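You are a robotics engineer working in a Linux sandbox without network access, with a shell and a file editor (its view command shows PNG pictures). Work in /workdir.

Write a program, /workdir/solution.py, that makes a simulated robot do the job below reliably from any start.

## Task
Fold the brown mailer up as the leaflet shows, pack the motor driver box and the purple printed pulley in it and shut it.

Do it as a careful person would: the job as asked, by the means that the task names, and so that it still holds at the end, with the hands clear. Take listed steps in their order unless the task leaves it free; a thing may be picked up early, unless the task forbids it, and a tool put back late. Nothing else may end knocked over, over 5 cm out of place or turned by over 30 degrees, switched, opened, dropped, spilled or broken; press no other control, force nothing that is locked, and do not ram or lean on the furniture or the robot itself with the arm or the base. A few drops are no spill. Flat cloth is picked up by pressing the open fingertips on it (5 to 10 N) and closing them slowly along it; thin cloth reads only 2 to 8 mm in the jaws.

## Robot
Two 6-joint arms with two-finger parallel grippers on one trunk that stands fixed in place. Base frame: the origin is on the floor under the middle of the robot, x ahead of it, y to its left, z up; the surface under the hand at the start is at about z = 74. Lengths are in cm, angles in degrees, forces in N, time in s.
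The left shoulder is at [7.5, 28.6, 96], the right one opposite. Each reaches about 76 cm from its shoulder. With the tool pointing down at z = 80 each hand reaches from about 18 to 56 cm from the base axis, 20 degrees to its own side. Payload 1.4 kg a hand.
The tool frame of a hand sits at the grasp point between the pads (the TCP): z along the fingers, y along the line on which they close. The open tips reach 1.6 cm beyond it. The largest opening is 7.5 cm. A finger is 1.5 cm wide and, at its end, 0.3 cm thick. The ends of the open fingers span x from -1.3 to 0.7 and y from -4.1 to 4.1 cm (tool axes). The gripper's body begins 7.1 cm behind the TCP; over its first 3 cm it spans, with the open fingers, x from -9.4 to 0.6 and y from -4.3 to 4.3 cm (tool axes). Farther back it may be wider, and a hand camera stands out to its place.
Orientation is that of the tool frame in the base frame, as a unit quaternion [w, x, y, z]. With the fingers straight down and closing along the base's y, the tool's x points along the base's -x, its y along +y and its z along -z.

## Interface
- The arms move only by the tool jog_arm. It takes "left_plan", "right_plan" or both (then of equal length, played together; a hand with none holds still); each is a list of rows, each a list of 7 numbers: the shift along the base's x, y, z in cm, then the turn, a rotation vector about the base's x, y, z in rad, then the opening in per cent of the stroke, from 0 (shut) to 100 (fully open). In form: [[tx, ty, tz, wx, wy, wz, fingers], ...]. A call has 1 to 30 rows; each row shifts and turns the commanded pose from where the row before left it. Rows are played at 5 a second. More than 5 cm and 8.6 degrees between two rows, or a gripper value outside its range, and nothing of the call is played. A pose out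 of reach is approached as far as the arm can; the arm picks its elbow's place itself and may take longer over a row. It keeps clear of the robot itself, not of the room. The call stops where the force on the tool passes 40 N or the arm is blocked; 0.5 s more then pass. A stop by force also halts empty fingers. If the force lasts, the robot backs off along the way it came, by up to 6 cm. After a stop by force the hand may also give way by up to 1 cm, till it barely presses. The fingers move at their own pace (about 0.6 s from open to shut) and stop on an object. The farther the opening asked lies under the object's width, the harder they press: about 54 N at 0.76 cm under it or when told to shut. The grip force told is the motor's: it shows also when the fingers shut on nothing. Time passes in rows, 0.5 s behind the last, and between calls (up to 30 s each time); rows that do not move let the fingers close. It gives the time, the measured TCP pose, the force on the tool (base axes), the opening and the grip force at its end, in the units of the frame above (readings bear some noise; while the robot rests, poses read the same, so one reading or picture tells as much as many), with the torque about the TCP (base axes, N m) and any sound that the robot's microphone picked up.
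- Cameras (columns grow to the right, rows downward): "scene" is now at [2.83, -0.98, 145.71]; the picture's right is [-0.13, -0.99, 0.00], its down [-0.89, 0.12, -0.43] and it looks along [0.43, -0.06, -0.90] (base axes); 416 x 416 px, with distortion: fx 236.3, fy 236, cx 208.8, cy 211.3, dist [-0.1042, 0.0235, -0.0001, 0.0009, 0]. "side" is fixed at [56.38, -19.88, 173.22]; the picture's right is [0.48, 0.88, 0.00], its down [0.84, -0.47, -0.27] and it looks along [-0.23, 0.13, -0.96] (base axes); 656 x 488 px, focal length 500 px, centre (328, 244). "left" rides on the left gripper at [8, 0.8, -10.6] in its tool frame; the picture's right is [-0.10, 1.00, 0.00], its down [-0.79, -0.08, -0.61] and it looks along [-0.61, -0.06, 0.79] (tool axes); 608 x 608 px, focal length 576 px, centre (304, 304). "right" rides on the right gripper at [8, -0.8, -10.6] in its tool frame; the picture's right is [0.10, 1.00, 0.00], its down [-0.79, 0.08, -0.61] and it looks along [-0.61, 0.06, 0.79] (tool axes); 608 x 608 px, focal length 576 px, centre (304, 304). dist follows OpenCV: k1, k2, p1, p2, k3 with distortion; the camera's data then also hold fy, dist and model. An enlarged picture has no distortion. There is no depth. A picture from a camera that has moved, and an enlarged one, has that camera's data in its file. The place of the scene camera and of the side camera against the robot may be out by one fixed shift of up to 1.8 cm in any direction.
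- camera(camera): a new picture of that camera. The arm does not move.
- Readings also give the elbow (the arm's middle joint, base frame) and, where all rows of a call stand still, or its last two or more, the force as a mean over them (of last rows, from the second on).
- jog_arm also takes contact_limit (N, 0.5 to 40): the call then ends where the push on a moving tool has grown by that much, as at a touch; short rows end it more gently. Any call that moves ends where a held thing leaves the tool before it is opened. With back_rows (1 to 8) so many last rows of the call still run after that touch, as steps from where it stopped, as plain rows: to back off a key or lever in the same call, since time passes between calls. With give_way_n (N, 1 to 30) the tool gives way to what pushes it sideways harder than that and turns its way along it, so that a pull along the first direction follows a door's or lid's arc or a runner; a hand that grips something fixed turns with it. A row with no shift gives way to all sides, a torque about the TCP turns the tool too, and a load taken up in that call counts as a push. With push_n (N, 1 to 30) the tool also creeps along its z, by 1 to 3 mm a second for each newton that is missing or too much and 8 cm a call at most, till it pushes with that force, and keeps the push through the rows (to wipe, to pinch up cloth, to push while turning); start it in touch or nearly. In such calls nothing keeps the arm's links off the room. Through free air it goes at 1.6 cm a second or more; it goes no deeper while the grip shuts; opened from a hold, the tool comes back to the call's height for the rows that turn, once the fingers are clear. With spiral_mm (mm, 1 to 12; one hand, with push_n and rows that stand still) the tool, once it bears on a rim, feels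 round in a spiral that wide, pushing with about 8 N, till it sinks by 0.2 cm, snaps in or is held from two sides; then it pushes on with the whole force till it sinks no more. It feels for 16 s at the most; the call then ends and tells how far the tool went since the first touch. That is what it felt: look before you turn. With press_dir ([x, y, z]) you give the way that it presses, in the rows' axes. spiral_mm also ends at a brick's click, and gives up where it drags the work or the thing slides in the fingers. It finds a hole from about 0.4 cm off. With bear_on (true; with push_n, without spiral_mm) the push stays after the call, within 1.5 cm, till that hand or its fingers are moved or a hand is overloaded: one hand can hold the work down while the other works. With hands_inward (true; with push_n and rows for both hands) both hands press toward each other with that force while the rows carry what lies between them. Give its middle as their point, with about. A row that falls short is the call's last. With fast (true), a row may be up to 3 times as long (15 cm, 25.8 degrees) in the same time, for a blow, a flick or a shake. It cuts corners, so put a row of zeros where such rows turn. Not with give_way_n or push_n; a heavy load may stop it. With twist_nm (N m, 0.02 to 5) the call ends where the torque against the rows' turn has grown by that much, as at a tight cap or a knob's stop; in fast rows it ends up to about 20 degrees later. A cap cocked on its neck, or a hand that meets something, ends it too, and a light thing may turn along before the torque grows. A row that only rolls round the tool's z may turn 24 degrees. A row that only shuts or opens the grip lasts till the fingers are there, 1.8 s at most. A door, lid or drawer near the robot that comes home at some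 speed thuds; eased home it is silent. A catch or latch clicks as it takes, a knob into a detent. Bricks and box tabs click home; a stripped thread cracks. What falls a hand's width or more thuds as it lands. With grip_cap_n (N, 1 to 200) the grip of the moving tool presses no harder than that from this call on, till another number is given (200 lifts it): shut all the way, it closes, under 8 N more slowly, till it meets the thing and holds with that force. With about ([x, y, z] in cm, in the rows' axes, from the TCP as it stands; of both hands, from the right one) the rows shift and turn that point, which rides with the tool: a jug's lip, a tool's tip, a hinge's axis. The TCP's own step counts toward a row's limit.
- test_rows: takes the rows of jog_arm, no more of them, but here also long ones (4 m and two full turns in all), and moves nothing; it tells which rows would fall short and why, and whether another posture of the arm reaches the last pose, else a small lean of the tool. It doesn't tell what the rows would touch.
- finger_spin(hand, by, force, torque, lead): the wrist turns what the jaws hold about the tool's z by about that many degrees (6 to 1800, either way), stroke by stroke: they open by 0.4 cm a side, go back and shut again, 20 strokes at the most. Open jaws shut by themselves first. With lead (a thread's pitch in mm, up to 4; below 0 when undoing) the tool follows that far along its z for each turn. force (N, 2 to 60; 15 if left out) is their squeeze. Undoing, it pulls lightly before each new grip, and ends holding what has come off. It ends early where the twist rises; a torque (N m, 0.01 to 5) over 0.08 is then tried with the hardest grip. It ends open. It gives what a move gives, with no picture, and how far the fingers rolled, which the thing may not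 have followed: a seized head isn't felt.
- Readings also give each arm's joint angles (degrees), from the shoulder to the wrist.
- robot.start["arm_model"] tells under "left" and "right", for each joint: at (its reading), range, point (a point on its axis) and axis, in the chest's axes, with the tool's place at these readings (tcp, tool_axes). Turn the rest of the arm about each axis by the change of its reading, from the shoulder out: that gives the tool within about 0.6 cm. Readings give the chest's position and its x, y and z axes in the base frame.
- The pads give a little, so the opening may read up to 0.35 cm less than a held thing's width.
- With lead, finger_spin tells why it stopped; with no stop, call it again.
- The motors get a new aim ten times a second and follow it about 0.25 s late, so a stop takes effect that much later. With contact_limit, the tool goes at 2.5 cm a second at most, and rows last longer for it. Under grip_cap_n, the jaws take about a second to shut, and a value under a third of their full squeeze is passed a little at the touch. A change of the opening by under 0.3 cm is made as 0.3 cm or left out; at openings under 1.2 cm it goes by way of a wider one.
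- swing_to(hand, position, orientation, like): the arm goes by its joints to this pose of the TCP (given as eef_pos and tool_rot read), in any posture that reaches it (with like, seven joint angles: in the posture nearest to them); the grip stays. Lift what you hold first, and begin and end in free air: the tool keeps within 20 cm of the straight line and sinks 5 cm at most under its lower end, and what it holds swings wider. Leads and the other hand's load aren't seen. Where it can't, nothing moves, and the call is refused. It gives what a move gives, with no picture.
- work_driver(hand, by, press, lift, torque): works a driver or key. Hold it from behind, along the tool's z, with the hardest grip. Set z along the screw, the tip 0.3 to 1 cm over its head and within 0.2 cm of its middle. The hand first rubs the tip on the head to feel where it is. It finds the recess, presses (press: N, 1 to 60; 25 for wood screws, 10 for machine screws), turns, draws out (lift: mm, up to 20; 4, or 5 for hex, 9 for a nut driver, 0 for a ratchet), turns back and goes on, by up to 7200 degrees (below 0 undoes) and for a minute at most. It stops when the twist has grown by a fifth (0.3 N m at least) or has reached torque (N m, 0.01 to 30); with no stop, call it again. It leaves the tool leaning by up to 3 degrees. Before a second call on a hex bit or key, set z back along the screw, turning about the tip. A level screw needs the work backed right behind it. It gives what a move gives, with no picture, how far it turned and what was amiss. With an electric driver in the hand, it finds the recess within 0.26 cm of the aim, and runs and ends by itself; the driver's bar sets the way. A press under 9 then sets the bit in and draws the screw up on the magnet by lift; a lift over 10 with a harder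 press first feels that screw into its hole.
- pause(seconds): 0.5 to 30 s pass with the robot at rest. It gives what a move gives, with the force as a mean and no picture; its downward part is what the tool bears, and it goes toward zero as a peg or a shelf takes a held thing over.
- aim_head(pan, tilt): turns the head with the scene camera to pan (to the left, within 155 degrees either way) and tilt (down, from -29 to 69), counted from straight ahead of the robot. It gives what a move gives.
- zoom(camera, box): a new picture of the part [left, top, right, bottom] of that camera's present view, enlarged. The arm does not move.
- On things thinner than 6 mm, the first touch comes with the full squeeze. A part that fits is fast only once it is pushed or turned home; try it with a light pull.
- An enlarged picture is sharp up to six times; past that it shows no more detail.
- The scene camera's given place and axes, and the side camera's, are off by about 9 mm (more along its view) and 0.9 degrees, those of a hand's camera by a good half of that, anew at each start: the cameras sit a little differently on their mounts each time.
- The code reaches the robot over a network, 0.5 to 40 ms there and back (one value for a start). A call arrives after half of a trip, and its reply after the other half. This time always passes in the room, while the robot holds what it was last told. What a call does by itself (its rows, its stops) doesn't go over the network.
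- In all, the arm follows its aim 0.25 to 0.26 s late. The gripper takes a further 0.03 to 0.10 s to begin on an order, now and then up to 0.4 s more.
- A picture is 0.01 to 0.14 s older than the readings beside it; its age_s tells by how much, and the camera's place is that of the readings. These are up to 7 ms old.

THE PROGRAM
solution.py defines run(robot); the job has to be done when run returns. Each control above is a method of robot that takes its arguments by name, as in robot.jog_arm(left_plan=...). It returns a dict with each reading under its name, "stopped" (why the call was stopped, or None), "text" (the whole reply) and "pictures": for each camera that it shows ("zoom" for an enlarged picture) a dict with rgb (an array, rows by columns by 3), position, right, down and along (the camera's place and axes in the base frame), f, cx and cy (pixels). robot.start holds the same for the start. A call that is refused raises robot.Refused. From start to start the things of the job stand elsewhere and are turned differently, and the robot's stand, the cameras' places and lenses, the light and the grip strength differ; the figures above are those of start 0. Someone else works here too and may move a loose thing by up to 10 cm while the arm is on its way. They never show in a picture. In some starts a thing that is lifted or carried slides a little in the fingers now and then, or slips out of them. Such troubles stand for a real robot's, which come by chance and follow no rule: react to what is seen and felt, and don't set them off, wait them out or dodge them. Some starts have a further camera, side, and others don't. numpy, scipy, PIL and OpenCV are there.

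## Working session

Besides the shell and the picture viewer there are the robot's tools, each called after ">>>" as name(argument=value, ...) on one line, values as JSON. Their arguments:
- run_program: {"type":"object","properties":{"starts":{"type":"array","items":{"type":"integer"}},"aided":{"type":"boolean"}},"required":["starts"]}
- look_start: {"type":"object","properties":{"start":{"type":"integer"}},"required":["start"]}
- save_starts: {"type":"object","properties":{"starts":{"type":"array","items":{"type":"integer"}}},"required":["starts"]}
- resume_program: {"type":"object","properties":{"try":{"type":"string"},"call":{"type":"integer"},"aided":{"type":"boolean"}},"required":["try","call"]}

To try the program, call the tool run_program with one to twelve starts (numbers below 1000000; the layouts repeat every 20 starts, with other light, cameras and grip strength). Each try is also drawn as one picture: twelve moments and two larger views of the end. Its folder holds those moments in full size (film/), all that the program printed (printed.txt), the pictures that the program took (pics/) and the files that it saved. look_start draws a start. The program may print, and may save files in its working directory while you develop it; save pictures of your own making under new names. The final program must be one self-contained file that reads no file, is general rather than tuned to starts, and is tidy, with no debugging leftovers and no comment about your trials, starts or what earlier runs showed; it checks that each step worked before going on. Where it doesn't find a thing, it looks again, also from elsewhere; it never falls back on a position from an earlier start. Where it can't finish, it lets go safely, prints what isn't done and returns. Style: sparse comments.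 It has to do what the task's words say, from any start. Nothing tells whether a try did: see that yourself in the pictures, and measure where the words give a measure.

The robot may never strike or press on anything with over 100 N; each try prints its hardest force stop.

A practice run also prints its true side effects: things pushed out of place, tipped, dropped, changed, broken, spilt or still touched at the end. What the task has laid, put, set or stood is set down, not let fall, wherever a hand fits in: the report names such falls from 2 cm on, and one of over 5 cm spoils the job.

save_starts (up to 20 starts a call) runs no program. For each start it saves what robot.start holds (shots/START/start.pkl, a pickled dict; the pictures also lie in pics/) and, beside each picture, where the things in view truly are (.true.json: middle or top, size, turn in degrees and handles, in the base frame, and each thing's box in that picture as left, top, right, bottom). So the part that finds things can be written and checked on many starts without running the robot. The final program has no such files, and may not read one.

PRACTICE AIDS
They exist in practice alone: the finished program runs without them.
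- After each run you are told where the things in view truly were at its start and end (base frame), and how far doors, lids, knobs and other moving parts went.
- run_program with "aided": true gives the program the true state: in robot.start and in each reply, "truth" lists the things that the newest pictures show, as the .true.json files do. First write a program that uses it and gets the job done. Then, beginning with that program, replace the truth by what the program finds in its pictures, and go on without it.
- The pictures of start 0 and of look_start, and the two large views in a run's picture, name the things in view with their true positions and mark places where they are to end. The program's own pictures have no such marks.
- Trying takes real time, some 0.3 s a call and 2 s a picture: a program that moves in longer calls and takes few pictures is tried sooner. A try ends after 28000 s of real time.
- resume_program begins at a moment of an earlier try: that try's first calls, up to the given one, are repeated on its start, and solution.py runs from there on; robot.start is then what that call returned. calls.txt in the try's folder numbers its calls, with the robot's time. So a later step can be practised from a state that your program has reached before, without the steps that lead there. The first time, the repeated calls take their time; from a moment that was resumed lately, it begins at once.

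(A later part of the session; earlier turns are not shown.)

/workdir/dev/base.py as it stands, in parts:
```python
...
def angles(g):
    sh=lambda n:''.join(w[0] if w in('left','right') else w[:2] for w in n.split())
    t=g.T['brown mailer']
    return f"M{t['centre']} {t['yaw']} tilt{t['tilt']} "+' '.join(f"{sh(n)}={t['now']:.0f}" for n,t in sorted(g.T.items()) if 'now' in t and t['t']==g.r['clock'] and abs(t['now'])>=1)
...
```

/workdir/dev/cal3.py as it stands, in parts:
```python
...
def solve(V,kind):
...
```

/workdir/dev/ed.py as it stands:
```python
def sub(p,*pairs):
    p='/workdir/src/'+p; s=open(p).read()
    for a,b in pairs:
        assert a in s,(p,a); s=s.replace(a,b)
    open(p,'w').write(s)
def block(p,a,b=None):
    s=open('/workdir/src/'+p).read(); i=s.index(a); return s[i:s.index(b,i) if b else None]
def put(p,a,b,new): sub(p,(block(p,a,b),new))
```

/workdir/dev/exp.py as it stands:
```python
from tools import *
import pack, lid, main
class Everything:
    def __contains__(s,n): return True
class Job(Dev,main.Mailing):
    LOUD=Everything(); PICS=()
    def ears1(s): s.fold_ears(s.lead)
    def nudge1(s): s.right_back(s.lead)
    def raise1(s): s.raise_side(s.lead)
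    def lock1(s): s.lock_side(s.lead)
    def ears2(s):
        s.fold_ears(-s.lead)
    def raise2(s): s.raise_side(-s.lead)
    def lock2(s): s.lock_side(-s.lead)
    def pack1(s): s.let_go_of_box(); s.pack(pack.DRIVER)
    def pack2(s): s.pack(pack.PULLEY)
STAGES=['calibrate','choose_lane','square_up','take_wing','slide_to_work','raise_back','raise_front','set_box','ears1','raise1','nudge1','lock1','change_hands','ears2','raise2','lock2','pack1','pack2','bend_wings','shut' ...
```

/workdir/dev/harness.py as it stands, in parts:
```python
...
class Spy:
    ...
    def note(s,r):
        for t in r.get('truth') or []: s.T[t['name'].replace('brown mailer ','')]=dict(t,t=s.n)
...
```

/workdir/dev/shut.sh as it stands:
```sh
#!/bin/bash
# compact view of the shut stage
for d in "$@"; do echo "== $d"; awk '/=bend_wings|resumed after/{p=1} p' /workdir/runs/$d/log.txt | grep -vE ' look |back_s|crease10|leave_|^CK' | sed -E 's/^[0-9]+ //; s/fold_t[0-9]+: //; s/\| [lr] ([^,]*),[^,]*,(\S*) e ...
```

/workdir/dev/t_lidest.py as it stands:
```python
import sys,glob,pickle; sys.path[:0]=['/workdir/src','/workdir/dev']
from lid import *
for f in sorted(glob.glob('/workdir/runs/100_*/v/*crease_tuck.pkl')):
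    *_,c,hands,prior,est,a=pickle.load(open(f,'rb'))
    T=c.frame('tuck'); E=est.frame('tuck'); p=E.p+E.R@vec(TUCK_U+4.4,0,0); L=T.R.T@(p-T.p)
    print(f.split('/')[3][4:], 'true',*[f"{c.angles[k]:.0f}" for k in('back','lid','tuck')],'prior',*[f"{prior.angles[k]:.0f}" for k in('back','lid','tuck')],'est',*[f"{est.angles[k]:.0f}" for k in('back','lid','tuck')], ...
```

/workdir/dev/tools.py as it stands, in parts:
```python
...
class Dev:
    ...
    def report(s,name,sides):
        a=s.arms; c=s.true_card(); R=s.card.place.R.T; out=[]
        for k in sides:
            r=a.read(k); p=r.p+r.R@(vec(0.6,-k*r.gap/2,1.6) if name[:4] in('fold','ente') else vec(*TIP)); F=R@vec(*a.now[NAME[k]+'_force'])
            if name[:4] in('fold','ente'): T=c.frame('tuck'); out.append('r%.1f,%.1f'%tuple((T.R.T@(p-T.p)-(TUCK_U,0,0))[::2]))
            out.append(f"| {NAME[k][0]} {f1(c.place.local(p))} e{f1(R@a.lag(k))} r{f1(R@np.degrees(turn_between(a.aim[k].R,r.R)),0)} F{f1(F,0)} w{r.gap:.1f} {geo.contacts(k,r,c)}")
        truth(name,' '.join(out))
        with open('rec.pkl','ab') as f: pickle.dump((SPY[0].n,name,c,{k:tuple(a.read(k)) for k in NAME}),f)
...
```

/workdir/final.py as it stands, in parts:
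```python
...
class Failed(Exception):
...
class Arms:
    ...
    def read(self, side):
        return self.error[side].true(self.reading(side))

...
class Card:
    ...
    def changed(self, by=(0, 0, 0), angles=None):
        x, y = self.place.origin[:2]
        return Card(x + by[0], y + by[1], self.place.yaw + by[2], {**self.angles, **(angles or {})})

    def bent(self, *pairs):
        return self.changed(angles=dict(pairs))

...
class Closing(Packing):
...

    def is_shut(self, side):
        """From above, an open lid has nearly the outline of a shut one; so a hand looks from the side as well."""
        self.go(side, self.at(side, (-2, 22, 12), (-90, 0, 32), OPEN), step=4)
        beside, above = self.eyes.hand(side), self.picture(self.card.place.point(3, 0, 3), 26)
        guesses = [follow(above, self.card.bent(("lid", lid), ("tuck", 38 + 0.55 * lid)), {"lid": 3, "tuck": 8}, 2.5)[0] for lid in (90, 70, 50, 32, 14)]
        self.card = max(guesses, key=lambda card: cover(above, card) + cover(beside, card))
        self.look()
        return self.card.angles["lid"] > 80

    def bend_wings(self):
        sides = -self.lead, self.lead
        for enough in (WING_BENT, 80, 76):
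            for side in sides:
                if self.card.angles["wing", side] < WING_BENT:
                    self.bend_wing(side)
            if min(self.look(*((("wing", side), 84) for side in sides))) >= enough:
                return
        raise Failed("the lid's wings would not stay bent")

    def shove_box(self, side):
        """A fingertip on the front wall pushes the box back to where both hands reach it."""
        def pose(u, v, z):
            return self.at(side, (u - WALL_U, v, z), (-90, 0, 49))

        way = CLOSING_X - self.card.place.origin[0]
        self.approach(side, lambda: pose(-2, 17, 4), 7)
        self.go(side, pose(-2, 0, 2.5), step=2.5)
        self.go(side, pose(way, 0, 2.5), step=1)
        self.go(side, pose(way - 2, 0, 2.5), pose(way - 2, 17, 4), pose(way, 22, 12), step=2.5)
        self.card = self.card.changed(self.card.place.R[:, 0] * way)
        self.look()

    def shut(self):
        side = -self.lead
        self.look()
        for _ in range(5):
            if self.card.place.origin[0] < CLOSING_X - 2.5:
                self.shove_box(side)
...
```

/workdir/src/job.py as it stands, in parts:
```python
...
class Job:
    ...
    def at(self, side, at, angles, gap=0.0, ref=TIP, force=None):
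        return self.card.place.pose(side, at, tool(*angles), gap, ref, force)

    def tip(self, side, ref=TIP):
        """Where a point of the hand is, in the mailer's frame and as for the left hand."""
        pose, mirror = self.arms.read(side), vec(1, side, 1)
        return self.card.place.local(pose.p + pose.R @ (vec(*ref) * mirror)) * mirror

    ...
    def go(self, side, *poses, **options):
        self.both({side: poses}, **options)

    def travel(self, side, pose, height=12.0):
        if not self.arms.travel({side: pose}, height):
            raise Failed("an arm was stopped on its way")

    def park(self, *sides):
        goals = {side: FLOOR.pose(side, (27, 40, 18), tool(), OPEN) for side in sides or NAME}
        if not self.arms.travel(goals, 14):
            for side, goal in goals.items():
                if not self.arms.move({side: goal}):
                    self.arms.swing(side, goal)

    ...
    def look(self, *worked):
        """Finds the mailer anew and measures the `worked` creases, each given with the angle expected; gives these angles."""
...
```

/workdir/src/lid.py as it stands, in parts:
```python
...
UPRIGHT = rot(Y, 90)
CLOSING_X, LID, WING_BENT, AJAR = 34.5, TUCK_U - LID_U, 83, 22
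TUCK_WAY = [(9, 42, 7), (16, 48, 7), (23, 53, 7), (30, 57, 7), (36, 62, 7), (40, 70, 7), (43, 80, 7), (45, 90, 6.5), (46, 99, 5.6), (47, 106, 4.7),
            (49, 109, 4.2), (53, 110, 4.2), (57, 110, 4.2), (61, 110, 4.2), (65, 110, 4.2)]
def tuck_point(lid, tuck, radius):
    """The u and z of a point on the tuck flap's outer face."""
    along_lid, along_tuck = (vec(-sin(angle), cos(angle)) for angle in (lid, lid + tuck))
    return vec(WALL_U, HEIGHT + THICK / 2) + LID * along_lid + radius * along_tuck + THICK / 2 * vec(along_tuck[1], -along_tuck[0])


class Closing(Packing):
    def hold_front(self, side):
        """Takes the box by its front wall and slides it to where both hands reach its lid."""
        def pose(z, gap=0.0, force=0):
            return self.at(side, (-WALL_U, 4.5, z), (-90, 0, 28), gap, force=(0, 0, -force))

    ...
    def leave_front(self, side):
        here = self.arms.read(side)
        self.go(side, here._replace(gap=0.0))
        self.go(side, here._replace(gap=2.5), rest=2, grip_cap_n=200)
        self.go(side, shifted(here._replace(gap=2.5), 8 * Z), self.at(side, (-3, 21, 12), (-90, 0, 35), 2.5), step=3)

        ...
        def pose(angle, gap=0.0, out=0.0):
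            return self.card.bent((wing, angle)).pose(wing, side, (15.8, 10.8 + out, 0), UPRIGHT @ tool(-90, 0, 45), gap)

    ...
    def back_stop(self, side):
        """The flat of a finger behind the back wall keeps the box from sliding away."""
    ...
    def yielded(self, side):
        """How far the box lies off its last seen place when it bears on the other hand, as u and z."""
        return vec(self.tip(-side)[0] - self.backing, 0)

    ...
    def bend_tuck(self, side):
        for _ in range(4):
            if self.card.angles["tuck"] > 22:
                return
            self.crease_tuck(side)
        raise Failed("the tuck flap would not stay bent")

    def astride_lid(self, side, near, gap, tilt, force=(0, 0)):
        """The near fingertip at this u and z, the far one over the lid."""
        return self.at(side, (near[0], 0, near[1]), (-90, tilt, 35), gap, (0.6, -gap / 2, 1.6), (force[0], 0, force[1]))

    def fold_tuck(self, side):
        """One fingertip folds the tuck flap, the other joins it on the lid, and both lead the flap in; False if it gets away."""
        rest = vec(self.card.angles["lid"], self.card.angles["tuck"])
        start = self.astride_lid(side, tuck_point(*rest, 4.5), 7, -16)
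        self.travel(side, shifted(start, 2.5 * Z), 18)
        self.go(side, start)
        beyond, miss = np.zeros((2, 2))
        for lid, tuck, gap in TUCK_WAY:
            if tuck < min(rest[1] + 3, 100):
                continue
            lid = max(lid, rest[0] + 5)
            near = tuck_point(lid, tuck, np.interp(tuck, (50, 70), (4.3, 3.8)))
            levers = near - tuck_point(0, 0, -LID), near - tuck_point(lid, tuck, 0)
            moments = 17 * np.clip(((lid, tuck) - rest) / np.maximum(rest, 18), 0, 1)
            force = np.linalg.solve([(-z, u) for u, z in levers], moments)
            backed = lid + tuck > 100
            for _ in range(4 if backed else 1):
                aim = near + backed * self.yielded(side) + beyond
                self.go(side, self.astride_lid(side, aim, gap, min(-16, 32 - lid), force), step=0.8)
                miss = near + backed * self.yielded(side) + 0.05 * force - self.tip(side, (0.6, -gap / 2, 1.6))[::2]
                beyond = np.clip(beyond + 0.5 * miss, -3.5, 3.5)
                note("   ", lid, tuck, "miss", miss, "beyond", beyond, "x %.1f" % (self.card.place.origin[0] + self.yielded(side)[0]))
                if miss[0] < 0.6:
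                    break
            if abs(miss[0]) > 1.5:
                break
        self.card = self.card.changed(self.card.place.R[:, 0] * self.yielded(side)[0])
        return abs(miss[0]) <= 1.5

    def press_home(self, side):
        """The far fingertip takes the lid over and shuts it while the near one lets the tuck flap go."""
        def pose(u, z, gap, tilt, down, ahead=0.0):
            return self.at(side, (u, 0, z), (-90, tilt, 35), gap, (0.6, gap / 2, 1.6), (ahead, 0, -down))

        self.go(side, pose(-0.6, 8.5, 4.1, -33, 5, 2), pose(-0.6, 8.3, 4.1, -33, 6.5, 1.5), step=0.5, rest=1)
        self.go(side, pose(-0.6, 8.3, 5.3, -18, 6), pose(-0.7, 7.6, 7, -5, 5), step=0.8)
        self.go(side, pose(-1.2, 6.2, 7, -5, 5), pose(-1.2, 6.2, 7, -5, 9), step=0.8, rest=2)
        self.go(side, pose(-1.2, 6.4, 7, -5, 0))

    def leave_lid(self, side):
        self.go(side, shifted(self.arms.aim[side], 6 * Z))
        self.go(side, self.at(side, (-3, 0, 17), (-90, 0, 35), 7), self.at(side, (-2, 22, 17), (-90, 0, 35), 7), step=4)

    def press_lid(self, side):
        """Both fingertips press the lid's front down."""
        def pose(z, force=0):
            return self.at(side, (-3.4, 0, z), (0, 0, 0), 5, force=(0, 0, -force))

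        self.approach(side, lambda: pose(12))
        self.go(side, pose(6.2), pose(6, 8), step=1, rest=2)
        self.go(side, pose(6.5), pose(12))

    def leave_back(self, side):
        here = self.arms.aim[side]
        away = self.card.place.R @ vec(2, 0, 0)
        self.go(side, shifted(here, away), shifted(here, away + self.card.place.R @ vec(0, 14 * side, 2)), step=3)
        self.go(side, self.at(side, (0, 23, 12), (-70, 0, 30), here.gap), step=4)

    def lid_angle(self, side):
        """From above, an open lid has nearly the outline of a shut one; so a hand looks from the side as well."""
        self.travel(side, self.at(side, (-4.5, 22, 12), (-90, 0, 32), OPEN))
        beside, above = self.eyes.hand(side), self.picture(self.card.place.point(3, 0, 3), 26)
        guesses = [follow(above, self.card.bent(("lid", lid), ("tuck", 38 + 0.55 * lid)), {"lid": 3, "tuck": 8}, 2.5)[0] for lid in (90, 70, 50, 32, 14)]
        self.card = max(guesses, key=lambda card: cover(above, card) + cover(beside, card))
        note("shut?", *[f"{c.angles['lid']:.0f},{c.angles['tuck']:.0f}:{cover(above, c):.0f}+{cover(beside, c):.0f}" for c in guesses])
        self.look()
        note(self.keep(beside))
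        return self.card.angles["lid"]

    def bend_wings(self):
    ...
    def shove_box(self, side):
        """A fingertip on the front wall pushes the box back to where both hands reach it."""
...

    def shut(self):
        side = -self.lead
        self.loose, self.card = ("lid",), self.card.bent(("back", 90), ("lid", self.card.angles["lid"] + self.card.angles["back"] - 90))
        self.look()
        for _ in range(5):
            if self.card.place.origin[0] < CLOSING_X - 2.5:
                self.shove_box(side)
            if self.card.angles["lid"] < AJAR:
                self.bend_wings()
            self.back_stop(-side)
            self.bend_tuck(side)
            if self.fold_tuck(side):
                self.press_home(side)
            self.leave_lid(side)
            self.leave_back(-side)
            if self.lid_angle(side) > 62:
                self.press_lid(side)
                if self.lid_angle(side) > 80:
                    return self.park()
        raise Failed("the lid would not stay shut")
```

```bash
cd /workdir/dev && ./shut.sh 101_start210
```

```text
== 101_start210
resumed after bend_wings 368
crease110: M33.5,-0.9,-4 tuck=41 (3.7,17.8 F2,-1,1) f+/tuck*@2 f-/tuck*@2
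crease111: tuck=38 (3.3,17.4 F-1,-1,-0) 
crease112: (3.4,17.5 F1,-1,-1) 
lid=1 r5.2,0.9 (1.2,19.9 F0,-1,3) 
r4.7,3.0 (-0.1,18.2 F3,-0,0)  <- 9 42 miss 0.6 0.91 beyond 0.3 0.46 x 33.0
r5.1,5.0 (-1.9,17.3 F5,-4,0)  <- 16 48 miss 0.56 0.67 beyond 0.58 0.79 x 33.0
r5.0,6.4 (-3.0,16.3 F2,-1,1) f+/tuck*@0 <- 23 53 miss 0.18 0.41 beyond 0.67 0.99 x 33.0
lid=4 r4.6,6.4 (-3.2,15.5 F3,-2,1) f+/tuck*@0 <- 30 57 miss -0.72 -0.23 beyond 0.31 0.88 x 33.0
lid=7 r4.1,6.3 (-3.4,14.7 F5,-4,2) f+/tuck*@0 <- 36 62 miss -1.29 -0.78 beyond -0.33 0.49 x 33.0
M33.3,-0.9,-4 r3.2,6.6 (-3.0,13.8 F2,-2,5) f+/lid0.2@0 f+/tuck*@0 <- 40 70 miss -1.64 -1.08 beyond -1.15 -0.05 x 33.0
shut? 89,86:161+-41 71,75:161+-27 51,66:162+-30 37,54:162+-46 6,38:216+150
est 5,38 true 2,38
shove_212: M32.1,1.0,2 (-7.9,1.8 F-2,3,5) 
shove_213: M35.8,0.5,-8 front=91 (-6.8,2.0 F-2,1,0) f+/front0.3@6
shove_214: (-10.5,11.4 F3,3,-1) 
r5.0,0.8 (1.4,19.8 F0,0,2) 
r4.6,2.8 (0.1,18.3 F6,-3,1)  <- 9 42 miss 0.53 0.85 beyond 0.26 0.43 x 34.8
r5.0,4.8 (-1.7,17.3 F-5,2,-2)  <- 16 48 miss 0.48 0.72 beyond 0.51 0.79 x 34.8
r5.0,6.4 (-3.0,16.3 F3,-0,1) f+/tuck*@0 <- 23 53 miss 0.31 0.37 beyond 0.66 0.97 x 34.8
r4.7,6.4 (-3.2,15.7 F3,-1,2) f+/tuck*@0 <- 30 57 miss -0.65 -0.4 beyond 0.34 0.78 x 34.8
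M35.2,0.6,-8 lid=6 r4.0,6.2 (-3.2,14.6 F3,-1,1) f+/tuck*@0 <- 36 62 miss -1.25 -0.71 beyond -0.29 0.42 x 34.8
M35.1,0.7,-8 r3.0,6.6 (-3.0,13.7 F5,-2,5) f+/lid0.1@0 f+/tuck*@0 <- 40 70 miss -1.59 -1. beyond -1.08 -0.08 x 34.8
shut? 90,86:173+-48 74,76:171+-36 48,65:172+-38 32,55:173+-71 6,46:222+153
est 5,46 true 2,38
M33.0,2.6,-2 r4.8,1.6 (0.5,19.1 F0,1,3) 
r5.1,6.3 (-3.5,16.1 F4,-1,2) f+/tuck*@0 <- 23 53 miss 0.68 0.68 beyond 0.34 0.34 x 32.5
M33.0,2.5,-2 lid=5 r4.8,6.4 (-3.7,15.4 F1,1,0) f+/tuck*@0 <- 30 57 miss -0.22 -0.1 beyond 0.23 0.29 x 32.5
lid=8 r4.3,6.3 (-3.8,14.5 F2,-1,2) f+/tuck*@0 <- 36 62 miss -0.87 -0.53 beyond -0.2 0.03 x 32.5
M32.7,2.6,-2 r3.2,6.6 (-3.2,13.7 F0,1,4) f+/lid0.1@0 f+/tuck*@0 <- 40 70 miss -1.41 -0.99 beyond -0.91 -0.47 x 32.5
M32.4,2.6,-2 r1.9,7.2 (-2.7,12.3 F0,0,4) f+/lid*@1 f+/tuck*@1 <- 43 80 miss -1.58 -0.73 beyond -1.7 -0.83 x 32.5
shut? 90,87:153+7 67,78:152+24 50,66:153+25 30,63:156+12 8,36:202+184
est 5,36 true 2,38
shove_212: M29.6,3.6,-2 (-7.8,2.0 F-1,1,4) f+/front0.3@7
shove_213: M35.0,2.5,-18 (-6.0,2.1 F-2,1,1) f+/front*@3
 !! 453 'left OOR: row 12 (row 12: joint 6 at its end (1 is at the shoulder); short by 1.
shove_214: (-11.7,10.5 F0,-1,-1) 
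hold_f23: M35.1,2.5,-18 z0.1 t2 (-4.8,3.4 F2,-1,1) 
hold_f24: M35.5,2.3,-20 front=88 (-5.4,3.3 F-1,-1,4) f+/front*@1 f-/front*@1
hold_f31: M35.3,-0.2,-4 (-5.7,3.3 F2,2,8) f+/front*@1 f-/front0.1@1
squeez64: (6.5,10.8 F-3,1,1) 
squeez65: Rwing=133 (3.5,10.5 F2,-1,1) f+/lid*@3 f+/tuck*@5 f+/Rwing*@4 f-/Rwing0.2@0
squeez66: M35.6,0.0,-2 z0.1 t2 Rwing=168 tuck=20 (4.3,10.7 F-2,-4,0) f+/lid*@2 f+/tuck*@6 f+/Rwing*@1
squeez67: Rwing=93 (2.2,10.5 F2,0,0) f+/lid*@4 f+/tuck*@5 f+/Rwing0.3@6
squeez68: (2.2,10.6 F-0,1,0) 
tuck=29 r4.4,1.0 (2.1,19.8 F1,-1,2) 
M34.9,0.0,-2 r3.9,3.6 (0.1,18.1 F1,-2,-1)  <- 9 42 miss 0.49 1.08 beyond 0.24 0.54 x 34.4
r4.1,5.7 (-1.9,17.2 F3,-2,-0)  <- 16 48 miss 0.6 0.83 beyond 0.55 0.95 x 34.4
lid=1 tuck=31 r4.1,6.6 (-2.8,16.3 F-2,3,-1) f+/tuck*@0 <- 23 53 miss 0.08 0.38 beyond 0.59 1.14 x 34.4
lid=4 tuck=34 r4.1,6.5 (-3.1,15.7 F3,-2,1) f+/tuck*@0 <- 30 57 miss -0.77 -0.36 beyond 0.2 0.96 x 34.4
lid=7 r3.4,6.5 (-3.3,14.5 F3,-2,3) f+/tuck*@0 <- 36 62 miss -1.28 -0.6 beyond -0.44 0.66 x 34.4
M34.7,0.1,-2 r2.5,6.8 (-2.9,13.7 F2,0,2) f+/lid0.1@0 f+/tuck*@0 <- 40 70 miss -1.72 -1.01 beyond -1.3 0.16 x 34.4
shut? 90,87:168+-42 70,76:167+-28 45,66:168+-31 30,56:164+-53 6,38:219+158
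est 5,38 true 2,34
tuck=38 r4.6,0.9 (1.2,19.4 F2,-2,2) 
r4.5,2.7 (-0.1,18.1 F1,-1,0)  <- 10.010648362883277 42 miss 0.44 0.93 beyond 0.22 0.47 x 31.8
M32.3,2.1,4 r4.9,4.4 (-1.6,17.3 F1,-2,1)  <- 16 48 miss 0.45 0.69 beyond 0.44 0.81 x 31.8
r5.0,6.1 (-3.0,16.4 F-2,3,-2) f+/tuck0.1@0 <- 23 53 miss 0.35 0.36 beyond 0.62 0.99 x 31.8
lid=4 r4.7,6.1 (-3.2,15.7 F2,-2,1) f+/tuck*@0 <- 30 57 miss -0.57 -0.36 beyond 0.34 0.81 x 31.8
lid=7 r4.0,6.1 (-3.3,14.7 F1,0,3) f+/tuck*@0 <- 36 62 miss -1.26 -0.77 beyond -0.29 0.42 x 31.8
```

```bash
cd /workdir/dev && python3 - <<'E'
from ed import *
put('lid.py','    def fold_tuck','        for lid, tuck, gap in TUCK_WAY','''    def rest_angles(self):
        """From above, the lid seems to lean a little more than it does."""
        return vec(max(self.card.angles["lid"] - 3.5, 2), self.card.angles["tuck"])

    def fold_tuck(self, side):
        """One fingertip folds the tuck flap, the other joins it on the lid, and both lead the flap in; False if it gets away."""
        def near_tip(gap):
            return self.tip(side, (0.6, -gap / 2, 1.6))[::2]

        rest = self.rest_angles()
        start, outward = tuck_point(*rest, 4.3), vec(cos(rest.sum()), sin(rest.sum()))
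        self.travel(side, self.astride_lid(side, start + 2.5 * outward, 7, -16), 24)
        self.go(side, self.astride_lid(side, start + 1.5 * outward, 7, -16))
        beyond = miss = start + 1.5 * outward - near_tip(7)
        self.go(side, self.astride_lid(side, start + beyond, 7, -16), step=0.8)
''')
sub('lid.py',('0.05 * force - self.tip(side, (0.6, -gap / 2, 1.6))[::2]','0.05 * force - near_tip(gap)'))
put('lid.py','    def leave_lid','    def press_lid','''    def stand_beside(self, side):
        self.travel(side, self.at(side, (-4.5, 22, 12), (-90, 0, 32), OPEN), 23)

''')
sub('lid.py',('''        self.travel(side, self.at(side, (-4.5, 22, 12), (-90, 0, 32), OPEN))
        beside''','''        beside'''))
sub('lid.py',('''        self.go(side, pose(6.5), pose(12))
''','''        self.go(side, pose(6.5))
'''))
put('lid.py','    def shut(self)',None,'''    def is_shut(self, side):
        if self.lid_angle(side) < 62:
            return False
        self.press_lid(side)
        self.stand_beside(side)
        return self.lid_angle(side) > 80

    def close_lid(self, side):
        x, y, _ = self.card.place.origin
        if self.card.angles["lid"] < AJAR and (abs(x - CLOSING_X) > 2.5 or abs(y) > 4 or abs(self.card.place.yaw) > 9):
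            self.hold_front(side)
            self.leave_front(side)
        elif x < CLOSING_X - 4:
            self.shove_box(side)
        self.back_stop(-side)
        self.bend_tuck(side)
        if self.fold_tuck(side):
            self.press_home(side)
        self.stand_beside(side)
        self.leave_back(-side)

    def shut(self):
        side = -self.lead
        self.loose, self.card = ("lid",), self.card.bent(("back", 90), ("lid", self.card.angles["lid"] + self.card.angles["back"] - 90))
        if self.card.angles["tuck"] < 10:
            self.look()
            self.bend_wings()
            self.close_lid(side)
        else:
            self.stand_beside(side)
        for retries in range(5, -1, -1):
            if self.is_shut(side):
                return self.park()
            if retries:
                self.close_lid(side)
        raise Failed("the lid would not stay shut")
''')
E
sed -i 's/crease10|/crease1|/' shut.sh
```

```text
(no output)
```

>>> resume_program(try="100_start210", call=368, aided=true)

```text
start 210: the program ran to its end; ended at 616 s after 53 calls; force stops 0; side effects: none; picture: runs/102_start210/film.png
truly, at the start (base frame, cm): brown mailer middle [23.6, -8.5, 74.1], turned -93.0 degrees; motor driver box middle [36.0, 23.1, 74.9], turned -75.0 degrees; brown mailer inside top [24.0, -8.5, 74.3], turned -93.0 degrees; purple printed pulley middle [39.0, -37.5, 74.8], turned -175.0 degrees; brown mailer left outer wall middle [24.1, 3.8, 74.1], turned to -0.0 degrees (shut 90.0, open 0.0); brown mailer left back ear middle [32.3, 2.5, 74.1], turned to 0.0 degrees (shut 90.0, open 0.0); brown mailer left wall top middle [24.3, 7.1, 74.1], turned to 0.0 degrees (shut 90.0, open 0.0); brown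 mailer left inner wall middle [24.4, 10.3, 74.1], turned to 0.0 degrees (shut 90.0, open 0.0); brown mailer left front ear middle [15.9, 3.3, 74.1], turned to -0.0 degrees (shut 90.0, open 0.0); brown mailer back wall middle [31.9, -8.8, 74.1], turned to -0.0 degrees (shut 90.0, open 0.0); brown mailer left lid wing middle [40.6, 1.1, 74.1], turned to 0.0 degrees (shut 90.0, open 0.0); brown mailer front wall middle [15.3, -8.1, 74.1], turned to 0.0 degrees (shut 90.0, open 0.0); brown mailer right back ear middle [31.3, -20.2, 74.1], turned to 0.0 degrees (shut 90.0, open 0.0); brown mailer lid middle [40.1, -9.2, 74.1], turned to -0.0 degrees (shut 90.0, open 0.0); brown mailer right lid wing middle [39.7, -19.6, 74.1], turned to 0.0 degrees (shut 90.0, open 0.0); brown mailer right outer wall middle [23.0, -20.7, 74.1], turned to -0.0 degrees (shut 90.0, open 0.0)
truly, at the end (base frame, cm): brown mailer middle [33.6, -0.8, 74.1], turned -92.0 degrees; motor driver box middle [34.9, 3.2, 75.2], turned -2.0 degrees; brown mailer inside top [34.0, -0.8, 74.3], turned -92.0 degrees; purple printed pulley middle [33.7, -4.3, 75.1], turned -168.0 degrees; napkin middle [49.6, 38.8, 76.2], its own corners [[39.9, 40.8, 75.0], [44.1, 30.5, 74.1], [46.6, 31.9, 74.1], [60.3, 48.3, 74.1]], 23% lying open; brown mailer right wall top middle [33.3, -9.8, 80.1], turned to 80.2 degrees (shut 90.0, open 0.0); brown mailer left wall top middle [33.9, 8.2, 80.1], turned to 79.8 degrees (shut 90.0, open 0.0); teal t-shirt middle [51.9, -57.0, 77.5], its own corners (two of the hem, then the upper outer ends) [[43.8, -56.6, 74.2], [51.4, -54.7, 74.1], [53.5, -66.9, 74.1], [45.8, -49.7, 74.3]], the middle of its top edge [61.1, -62.3, 74.2], 17% lying open; brown mailer right outer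 wall middle [33.3, -10.1, 77.1], turned to 89.6 degrees (shut 90.0, open 0.0); brown mailer left outer wall middle [33.9, 8.6, 77.1], turned to 89.6 degrees (shut 90.0, open 0.0); brown mailer right inner wall middle [33.3, -9.4, 77.3], turned to 99.0 degrees (shut 90.0, open 0.0); brown mailer right lid wing middle [33.4, -9.0, 77.7], turned to 89.0 degrees (shut 90.0, open 0.0); brown mailer left inner wall middle [33.9, 7.9, 77.3], turned to 99.4 degrees (shut 90.0, open 0.0); brown mailer left lid wing middle [33.9, 7.4, 77.7], turned to 90.4 degrees (shut 90.0, open 0.0); brown mailer lid middle [33.6, -0.8, 79.8], turned to 91.5 degrees (shut 90.0, open 0.0); brown mailer front wall middle [28.1, -0.6, 77.1], turned to 89.3 degrees (shut 90.0, open 0.0)
truly, parts that move: brown mailer left outer wall turns from 90 (shut) to 0 (open) degrees: -0 at the start, -0 to 89.6 on the way, 89.6 at the end; brown mailer left back ear turns from 90 (shut) to 0 (open) degrees: 0 at the start, 0 to 0 on the way, 0 at the end; brown mailer left wall top turns from 90 (shut) to 0 (open) degrees: 0 at the start, 0 to 79.8 on the way, 79.8 at the end; brown mailer left inner wall turns from 90 (shut) to 0 (open) degrees: 0 at the start, 0 to 99.4 on the way, 99.4 at the end; brown mailer left front ear turns from 90 (shut) to 0 (open) degrees: -0 at the start, -0 to 89.5 on the way, 89.5 at the end; brown mailer back wall turns from 90 (shut) to 0 (open) degrees: -0 at the start, -0 to 91.3 on the way, 91.1 at the end; brown mailer left lid wing turns from 90 (shut) to 0 (open) degrees: 0 at the start, 0 to 90.5 on the way, 90.4 at the end; brown mailer front wall turns from 90 (shut) to 0 (open) degrees: 0 at the start, 0 to 89.6 on the way, 89.3 at the end
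```

```bash
cd /workdir/dev && N=40 ./shut.sh 102_start210
```

```text
== 102_start210
resumed after bend_wings 368
r4.1,-0.6 (2.9,20.1 F2,-2,-0)
r4.3,-0.4 (2.5,20.0 F2,-2,-0)
lid=7 tuck=41 r4.4,-0.3 (0.8,19.5 F5,-3,2) <- 9 42 miss -0.42 -0.37 beyond 0.33 0.57 x 32.9
M33.4,-1.0,-4 lid=13 tuck=52 r4.3,-0.4 (-1.0,18.3 F3,-0,2) <- 16 48 miss -0.28 -0.27 beyond 0.19 0.43 x 32.9
lid=20 tuck=60 r4.2,-0.4 (-2.6,16.8 F2,-2,3) <- 23 53 miss -0.2 -0.13 beyond 0.09 0.37 x 32.9
lid=28 tuck=62 r4.0,-0.4 (-4.0,15.3 F2,-1,4) <- 30 57 miss 0.06 -0.03 beyond 0.12 0.35 x 32.9
lid=35 tuck=67 r3.9,-0.4 (-4.8,14.0 F-0,-0,4) <- 36 62 miss 0.1 -0.06 beyond 0.17 0.32 x 32.9
M33.5,-1.0,-4 lid=38 tuck=74 r3.9,-0.3 (-5.1,12.9 F-1,-2,5) <- 40 70 miss 0.09 -0.18 beyond 0.22 0.23 x 32.9
M33.6,-1.0,-4 lid=43 tuck=81 r3.8,-0.3 (-5.2,11.6 F-2,-0,4) <- 43 80 miss 0.26 -0.06 beyond 0.35 0.2 x 33.0
M33.7,-1.0,-3 lid=45 tuck=90 r3.8,-0.2 (-5.1,10.6 F-2,-1,3) <- 45 90 miss 0.37 0.1 beyond 0.54 0.25 x 33.1
M33.8,-1.0,-3 tuck=102 r3.9,-0.2 (-4.5,10.1 F-2,0,3) <- 46 99 miss 0.12 -0.01 beyond 0.6 0.25 x 33.2
M33.9,-1.0,-2 tuck=111 r4.0,-0.2 (-4.0,9.7 F-1,-1,4) f+/lid0.2@0 <- 47 106 miss -0.11 -0.02 beyond 0.54 0.23 x 33.2
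M33.9,-1.1,-2 lid=43 tuck=124 r4.1,-0.2 (-3.1,9.6 F-1,-1,5) f+/lid*@0 <- 49 109 miss -0.9 -0.29 beyond 0.09 0.09 x 33.2
lid=48 r4.0,-0.2 (-3.3,8.9 F-0,-1,3) f+/lid0.1@0 <- 53 110 miss -0.77 -0.3 beyond -0.3 -0.06 x 33.2
lid=52 r4.0,-0.3 (-3.6,8.3 F-0,-1,5) f+/lid*@0 <- 57 110 miss -0.68 -0.37 beyond -0.64 -0.25 x 33.2
lid=54 r4.0,-0.4 (-3.8,8.0 F-1,0,4) f+/lid0.1@0 <- 61 110 miss -0.64 -0.7 beyond -0.96 -0.6 x 33.2
lid=59 r4.0,-0.5 (-4.0,7.3 F2,-2,3) f+/lid0.1@0 <- 65 110 miss -0.45 -0.66 beyond -1.18 -0.93 x 33.2
press_168: lid=74 tuck=114 (-3.3,7.1 F-3,-0,8) f+/lid0.1@0 f-/front0.2@1
press_169: M33.6,-0.8,-2 lid=82 tuck=96 (-4.1,6.8 F-3,1,1) f+/lid0.1@0
press_170: lid=92 tuck=88 (-4.4,5.8 F-1,2,12) f+/lid*@0
press_171: (-4.4,6.0 F-3,3,1) f+/lid0.2@0
shut? 93,85:223+122 66,76:223+98 49,67:223+85 31,50:223+82 20,53:185+66
est 96,85 true 92,88
press_182: (-3.8,5.7 F-1,1,9) f+/lid*@0 f-/lid*@0
press_183: (-3.9,5.9 F-3,4,-2) f+/lid0.2@0 f-/lid0.1@0
shut? 93,85:223+125 66,76:223+100 49,67:223+88 31,51:223+78 20,53:186+64
est 96,85 true 92,88
=shut: M33.6,-0.8,-2 back=91? front=89? Lwing=90 lid=92 Rwing=89 tuck=88? 
```

```bash
cd /workdir/dev && grep -iE " look " ../runs/102_start210/log.txt; sed -i "s#runs/100_\*/v/\*crease_tuck.pkl#runs/'+sys.argv[1]+'_*/v/*'+sys.argv[2]+'.pkl#" t_lidest.py; python3 t_lidest.py 102 '[kp]'; python3 t_lidest.py 100 'back_stop' | grep 210 | head -2
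```

```text
369 look shut d0.2 y-1 q0.86
370 look bend_wings d0.2 y-1 q0.86
372 look back_stop d0.2 y-1 q0.87
375 look back_stop d0.2 y-1 q0.85
383 look crease_tuck d0.2 y-1 q0.86
411 look lid_angle d0.2 y-1 q0.90
413 look press_lid d0.2 y-0 q0.92
419 look lid_angle d0.2 y-1 q0.89
start210 true 90 -1 0 prior 90 1 0 est 90 1 0 du 0.1 r 4.4 n 0.1
start210 true 90 1 0 prior 90 1 0 est 90 2 0 du -0.0 r 4.4 n 0.2
start210 true 90 1 38 prior 90 2 37 est 90 3 38 du -0.1 r 4.6 n 0.4
start210 true 90 -1 0 prior 93 -4 0 est 93 -4 0 du 0.1 r 4.4 n 0.1
start210 true 90 1 0 prior 93 -4 0 est 94 -3 0 du 0.0 r 4.4 n 0.2
```

```bash
cd /workdir/dev && python3 - <<'E'
from ed import *
put('lid.py','    def fold_tuck','    def press_home','''    def steer(self, side, point, force, pose, ref, backed=True):
        """Pushes the hand's point `ref` to a u and z on the box, though arms and box give; tells by how much it stays short."""
        for _ in range(4 if backed else 1):
            self.go(side, pose(point + backed * self.yielded(side) + self.beyond, force), step=0.8)
            miss = point + backed * self.yielded(side) + 0.05 * force - self.tip(side, ref)[::2]
            self.beyond = np.clip(self.beyond + 0.5 * miss, -3.5, 3.5)
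            note("    miss", miss, "beyond", self.beyond)
            if miss[0] < 0.6:
                break
        return miss[0]

    def curl_tuck(self, side):
        """The fingers' slanted sides press the flap's free edge toward the hinge of the half-open lid."""
        def press(lid, tuck, off=0.0, force=0.0, move=self.steer):
            edge = tuck_point(lid, tuck, TUCK)
            lean = np.degrees(np.arctan2(WALL_U - edge[0], edge[1] - HEIGHT))
            way = vec(sin(lean), -cos(lean))

            def pose(at, force):
                return self.at(side, (at[0], 0, at[1]), (0, 0, lean - 50), 6, SLANT, (force[0], 0, force[1]))

            if off:
                return pose(edge - off * way, (0, 0))
            self.steer(side, edge, force * way, pose, SLANT)

        lid, tuck = self.rest_angles()
        self.travel(side, press(lid, tuck, 2.5), 23)
        self.beyond = np.zeros(2)
        for share in (0, 0.2, 0.4, 0.6, 0.8, 1):
            press(lid + share * min(8, 45 - lid), tuck + share * (114 - tuck), force=min(3.5, 8 * share))
        self.go(side, press(min(lid + 8, 45), 100, 0.5), press(lid, 60, 1), press(lid, 50, 3))
        self.stand_beside(side)
        self.card = self.card.bent(("tuck", 55))
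        self.look()

    def fold_tuck(self, side):
        """One fingertip folds the tuck flap, the other joins it on the lid, and both lead the flap in; False if it gets away."""
        rest = self.rest_angles()
        start, outward = tuck_point(*rest, 4.3), vec(cos(rest.sum()), sin(rest.sum()))
        tilt = min(-16, 32 - rest[0])
        self.travel(side, self.astride_lid(side, start + 2.5 * outward, 7, tilt), 23)
        self.go(side, self.astride_lid(side, start + 1.5 * outward, 7, tilt))
        self.beyond = start + 1.5 * outward - self.tip(side, (0.6, -3.5, 1.6))[::2]
        self.go(side, self.astride_lid(side, start + self.beyond, 7, tilt), step=0.8)
        short = 0
        for lid, tuck, gap in TUCK_WAY:
            if tuck < min(rest[1] + 3, 100) or abs(short) > 1.5:
                continue
            lid = max(lid, rest[0] + 5)
            near = tuck_point(lid, tuck, np.interp(tuck, (50, 70), (4.3, 3.8)))
            levers = near - tuck_point(0, 0, -LID), near - tuck_point(lid, tuck, 0)
            moments = 17 * np.clip(((lid, tuck) - rest) / np.maximum(rest, 18), 0, 1)
            short = self.steer(side, near, np.linalg.solve([(-z, u) for u, z in levers], moments),
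                               lambda at, force: self.astride_lid(side, at, gap, min(-16, 32 - lid), force), (0.6, -gap / 2, 1.6), lid + tuck > 100)
        self.card = self.card.changed(self.card.place.R[:, 0] * self.yielded(side)[0])
        return abs(short) <= 1.5

''')
sub('lid.py',('def press(lid, tuck, off=0.0, force=0.0, move=self.steer):','def press(lid, tuck, off=0.0, force=0.0):'),
('CLOSING_X, LID, WING_BENT, AJAR = 34.5, TUCK_U - LID_U, 83, 22','SLANT = (-2.4, 0, -0.4)\nCLOSING_X, LID, TUCK, WING_BENT, AJAR = 34.5, TUCK_U - LID_U, 5.4, 83, 22'),
('''        self.bend_tuck(side)
        if self.fold''','''        if self.card.angles["lid"] < AJAR:
            self.bend_tuck(side)
        else:
            self.curl_tuck(side)
        if self.fold'''))
s=open('exp.py').read()
s=s.replace("STAGES=[","""    def botch(s):
        side=-s.lead; s.loose=('lid',); s.card=s.card.bent(('back',90),('lid',1)); s.look()
        s.back_stop(-side); s.bend_tuck(side)
        P=lambda l,n=0: s.astride_lid(side,lid.tuck_point(l,0,-2.0)+n*vec(cos(l),sin(l)),0,-5 if l>25 else 20)
        s.travel(side,P(0,3.0),23); s.go(side,*[P(l) for l in range(0,BOTCH+1,10)],step=1.0)
        s.stand_beside(side); s.leave_back(-side)
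BOTCH=int(open('/workdir/dev/botch').read())
STAGES=[""").replace("'bend_wings','shut']","'bend_wings']+['botch']*(BOTCH>0)+['shut']")
open('exp.py','w').write(s)
E
echo 110 > botch; echo botch > until; sed -i 's/awk .\/^ ?\[0-9.\]+ \[0-9.\]+ miss/awk '"'"'\/^ ?miss/' shut.sh; sed -i 's/s\/fold_t\[0-9\]+: \/\/;/s\/steer[0-9]+: \/\/;/' shut.sh; sed -i "s/name\[:4\] in('fold','ente')/name[:4] in('fold','stee')/g" tools.py; tail -3 shut.sh | cut -c1-600
```

```text
#!/bin/bash
# compact view of the shut stage
for d in "$@"; do echo "== $d"; awk '/=bend_wings|resumed after/{p=1} p' /workdir/runs/$d/log.txt | grep -vE ' look |back_s|crease1|leave_|^CK' | sed -E 's/^[0-9]+ //; s/steer[0-9]+: //; s/\| [lr] ([^,]*),[^,]*,(\S*) e(\S+),\S+,(\S+) r\S+ F(\S+) w\S+/(\1,\2 F\5)/; s/ f-\/tuck[0-9.*]*@-?0//; s/\[|\]//g; s/ +/ /g; s/ (Lbe|Lfe|Rbe|Rfe|[LR](inner|outer|top))=[0-9?]+//g' | awk '/^ ?miss/{printf " <-%s\n",$0; next} {if(n++ && !last) printf "\n"; printf "%s",$0}' | grep -v '^$' | cut -c1-${W:-150} | head -${N:-60}; echo; done
```

>>> resume_program(try="100_start215", call=376, aided=true)

```text
start 215: the program ran to its end; ended at 569 s after 15 calls; force stops 0; side effects: none; picture: runs/103_start215/film.png
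truly, at the start (base frame, cm): brown mailer middle [39.2, -10.5, 74.1], turned -90.0 degrees; motor driver box middle [55.6, 24.6, 74.9], turned -13.0 degrees; brown mailer inside top [39.6, -10.5, 74.3], turned -90.0 degrees; purple printed pulley middle [57.1, -39.5, 74.8], turned 163.0 degrees; brown mailer left inner wall middle [39.2, 8.4, 74.1], turned to 0.0 degrees (shut 90.0, open 0.0); brown mailer left wall top middle [39.2, 5.1, 74.1], turned to 0.0 degrees (shut 90.0, open 0.0); brown mailer left front ear middle [31.0, 0.9, 74.1], turned to -0.0 degrees (shut 90.0, open 0.0); brown mailer left outer wall middle [39.2, 1.8, 74.1], turned to -0.0 degrees (shut 90.0, open 0.0); brown mailer left back ear middle [47.4, 0.9, 74.1], turned to 0.0 degrees (shut 90.0, open 0.0); brown mailer front wall middle [30.9, -10.5, 74.1], turned to 0.0 degrees (shut 90.0, open 0.0); brown mailer back wall middle [47.5, -10.4, 74.1], turned to -0.0 degrees (shut 90.0, open 0.0); brown mailer left lid wing middle [55.8, -0.1, 74.1], turned to 0.0 degrees (shut 90.0, open 0.0); brown mailer right inner wall middle [39.2, -29.3, 74.1], turned to 0.0 degrees (shut 90.0, open 0.0); brown mailer lid middle [55.7, -10.4, 74.1], turned to -0.0 degrees (shut 90.0, open 0.0); brown mailer right wall top middle [39.2, -26.0, 74.1], turned to 0.0 degrees (shut 90.0, open 0.0); brown mailer right front ear middle [31.0, -21.8, 74.1], turned to -0.0 degrees (shut 90.0, open 0.0)
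truly, at the end (base frame, cm): brown mailer middle [34.5, 0.1, 74.1], turned -90.0 degrees; motor driver box middle [35.5, 3.6, 75.2], turned 0.0 degrees; brown mailer inside top [34.9, 0.1, 74.3], turned -90.0 degrees; purple printed pulley middle [34.8, -3.2, 75.1], turned 178.0 degrees; brown mailer back wall middle [39.9, 0.1, 77.1], turned to 90.2 degrees (shut 90.0, open 0.0); brown mailer tuck flap middle [38.0, 0.1, 92.5], turned to 38.2 degrees (shut 90.0, open 0.0); brown mailer lid middle [39.8, 0.1, 85.3], turned to 1.4 degrees (shut 90.0, open 0.0); brown mailer left back ear middle [37.6, 9.1, 77.0], turned to 89.5 degrees (shut 90.0, open 0.0); brown mailer right back ear middle [37.6, -9.0, 77.0], turned to 89.5 degrees (shut 90.0, open 0.0); brown mailer left inner wall middle [34.5, 8.7, 77.3], turned to 98.5 degrees (shut 90.0, open 0.0); brown mailer left outer wall middle [34.5, 9.4, 77.1], turned to 89.6 degrees (shut 90.0, open 0.0); brown mailer right inner wall middle [34.6, -8.6, 77.3], turned to 98.3 degrees (shut 90.0, open 0.0); brown mailer left wall top middle [34.5, 9.1, 80.1], turned to 80.7 degrees (shut 90.0, open 0.0); brown mailer left lid wing middle [37.6, 8.3, 85.3], turned to 87.9 degrees (shut 90.0, open 0.0); brown mailer right outer wall middle [34.6, -9.3, 77.1], turned to 89.6 degrees (shut 90.0, open 0.0); brown mailer right wall top middle [34.6, -9.0, 80.1], turned to 80.9 degrees (shut 90.0, open 0.0)
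truly, parts that move: brown mailer left inner wall turns from 90 (shut) to 0 (open) degrees: 0 at the start, 0 to 110.5 on the way, 98.5 at the end; brown mailer left wall top turns from 90 (shut) to 0 (open) degrees: 0 at the start, -0.2 to 99.5 on the way, 80.7 at the end; brown mailer left front ear turns from 90 (shut) to 0 (open) degrees: -0 at the start, -0 to 164.4 on the way, 89.5 at the end; brown mailer left outer wall turns from 90 (shut) to 0 (open) degrees: -0 at the start, -0 to 90.4 on the way, 89.6 at the end; brown mailer left back ear turns from 90 (shut) to 0 (open) degrees: 0 at the start, -48.8 to 154.4 on the way, 89.5 at the end; brown mailer front wall turns from 90 (shut) to 0 (open) degrees: 0 at the start, 0 to 90.3 on the way, 90.3 at the end; brown mailer back wall turns from 90 (shut) to 0 (open) degrees: -0 at the start, -0 to 155.2 on the way, 90.2 at the end; brown mailer left lid wing turns from 90 (shut) to 0 (open) degrees: 0 at the start, 0 to 165.4 on the way, 87.9 at the end
```

```bash
cd /workdir/dev && N=40 ./shut.sh 103_start215; grep ^CK ../runs/103_start215/log.txt
```

```text
== 103_start215
resumed after bend_wings 376
 !! 391 'left OOR: row 12 (row 12: the arm would meet the other arm; short by 3.0 cm and 
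FAIL botch21 travel36 Failed('an arm was stopped on its way')
error: 
```

```bash
cd /workdir/dev && sed -i 's/,0,-5 if l>25 else 20)/,0,-5)/; s/s.travel(side,P(0,3.0),23)/s.travel(side,P(0,1.2),23)/' exp.py; echo 90 > botch
```

```text
(no output)
```

>>> resume_program(try="100_start215", call=376, aided=true)

```text
start 215: the program ran to its end; ended at 581 s after 20 calls; force stops 0; side effects: none; picture: runs/104_start215/film.png
truly, at the start (base frame, cm): brown mailer middle [39.2, -10.5, 74.1], turned -90.0 degrees; motor driver box middle [55.6, 24.6, 74.9], turned -13.0 degrees; brown mailer inside top [39.6, -10.5, 74.3], turned -90.0 degrees; purple printed pulley middle [57.1, -39.5, 74.8], turned 163.0 degrees; brown mailer left inner wall middle [39.2, 8.4, 74.1], turned to 0.0 degrees (shut 90.0, open 0.0); brown mailer left wall top middle [39.2, 5.1, 74.1], turned to 0.0 degrees (shut 90.0, open 0.0); brown mailer left front ear middle [31.0, 0.9, 74.1], turned to -0.0 degrees (shut 90.0, open 0.0); brown mailer left outer wall middle [39.2, 1.8, 74.1], turned to -0.0 degrees (shut 90.0, open 0.0); brown mailer left back ear middle [47.4, 0.9, 74.1], turned to 0.0 degrees (shut 90.0, open 0.0); brown mailer front wall middle [30.9, -10.5, 74.1], turned to 0.0 degrees (shut 90.0, open 0.0); brown mailer back wall middle [47.5, -10.4, 74.1], turned to -0.0 degrees (shut 90.0, open 0.0); brown mailer left lid wing middle [55.8, -0.1, 74.1], turned to 0.0 degrees (shut 90.0, open 0.0); brown mailer right inner wall middle [39.2, -29.3, 74.1], turned to 0.0 degrees (shut 90.0, open 0.0); brown mailer lid middle [55.7, -10.4, 74.1], turned to -0.0 degrees (shut 90.0, open 0.0); brown mailer right wall top middle [39.2, -26.0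, 74.1], turned to 0.0 degrees (shut 90.0, open 0.0); brown mailer right front ear middle [31.0, -21.8, 74.1], turned to -0.0 degrees (shut 90.0, open 0.0)
truly, at the end (base frame, cm): brown mailer middle [26.7, -0.3, 74.1], turned -80.0 degrees; motor driver box middle [27.1, 3.5, 75.2], turned 9.0 degrees; brown mailer inside top [27.1, -0.2, 74.3], turned -80.0 degrees; purple printed pulley middle [27.8, -3.5, 75.1], turned -174.0 degrees; brown mailer left lid wing middle [27.3, 8.2, 84.8], turned to 87.8 degrees (shut 90.0, open 0.0); brown mailer right lid wing middle [30.1, -8.1, 84.8], turned to 87.7 degrees (shut 90.0, open 0.0); brown mailer left wall top middle [25.2, 8.6, 80.1], turned to 80.7 degrees (shut 90.0, open 0.0); brown mailer right wall top middle [28.2, -9.2, 80.1], turned to 80.9 degrees (shut 90.0, open 0.0); brown mailer left outer wall middle [25.1, 9.0, 77.1], turned to 89.6 degrees (shut 90.0, open 0.0); brown mailer left inner wall middle [25.2, 8.3, 77.3], turned to 98.5 degrees (shut 90.0, open 0.0); brown mailer right outer wall middle [28.2, -9.5, 77.1], turned to 89.6 degrees (shut 90.0, open 0.0); brown mailer right back ear middle [31.1, -8.6, 76.9], turned to 89.5 degrees (shut 90.0, open 0.0); brown mailer right inner wall middle [28.1, -8.8, 77.3], turned to 98.3 degrees (shut 90.0, open 0.0); brown mailer right front ear middle [25.2, -9.6, 77.0], turned to 89.5 degrees (shut 90.0, open 0.0); brown mailer left front ear middle [22.2, 8.1, 77.0], turned to 89.5 degrees (shut 90.0, open 0.0); brown mailer lid middle [30.8, 0.4, 85.2], turned to 11.0 degrees (shut 90.0, open 0.0)
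truly, parts that move: brown mailer left inner wall turns from 90 (shut) to 0 (open) degrees: 0 at the start, 0 to 98.5 on the way, 98.5 at the end; brown mailer left wall top turns from 90 (shut) to 0 (open) degrees: 0 at the start, 0 to 80.7 on the way, 80.7 at the end; brown mailer left front ear turns from 90 (shut) to 0 (open) degrees: -0 at the start, -0 to 89.5 on the way, 89.5 at the end; brown mailer left outer wall turns from 90 (shut) to 0 (open) degrees: -0 at the start, -0 to 89.6 on the way, 89.6 at the end; brown mailer left back ear turns from 90 (shut) to 0 (open) degrees: 0 at the start, 0 to 89.5 on the way, 89.5 at the end; brown mailer front wall turns from 90 (shut) to 0 (open) degrees: 0 at the start, 0 to 0 on the way, 0 at the end; brown mailer back wall turns from 90 (shut) to 0 (open) degrees: -0 at the start, -0 to 91.3 on the way, 91.3 at the end; brown mailer left lid wing turns from 90 (shut) to 0 (open) degrees: 0 at the start, 0 to 88 on the way, 87.8 at the end
```

```bash
cd /workdir/dev && N=40 ./shut.sh 104_start215; grep ^CK ../runs/104_start215/log.txt; echo none > until
```

```text
== 104_start215
resumed after bend_wings 376
botch21: M26.8,-0.3,9 z0.3 t10 lid=13 (5.0,7.2 F0,-0,1) f+/lid*@0 f-/lid*@4 f-/tuck*@8 body/lid*@9 body/tuck*@10
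=botch: M26.7,-0.3,10 back=91? front=90? Lwing=88 lid=11? Rwing=88 tuck=38? 

CK botch call 396 clock 581 real 53
```

```bash
cd /workdir/dev && python3 - <<'E'
s=open('exp.py').read()
a=s.index("        P=lambda l,n=0"); b=s.index("        s.stand_beside(side); s.leave_back")
s=s[:a]+"""        W=lid.TUCK_WAY; lid.TUCK_WAY=[(9,42,7),(16,48,7),(23,53,7),(30,55,7)]+[(l,55,7) for l in range(37,BOTCH,7)]
        s.fold_tuck(side); lid.TUCK_WAY=W
        if BOTCH>70: s.press_home(side)
"""+s[b:]
open('exp.py','w').write(s)
E
echo 75 > botch; echo botch > until
```

```text
(no output)
```

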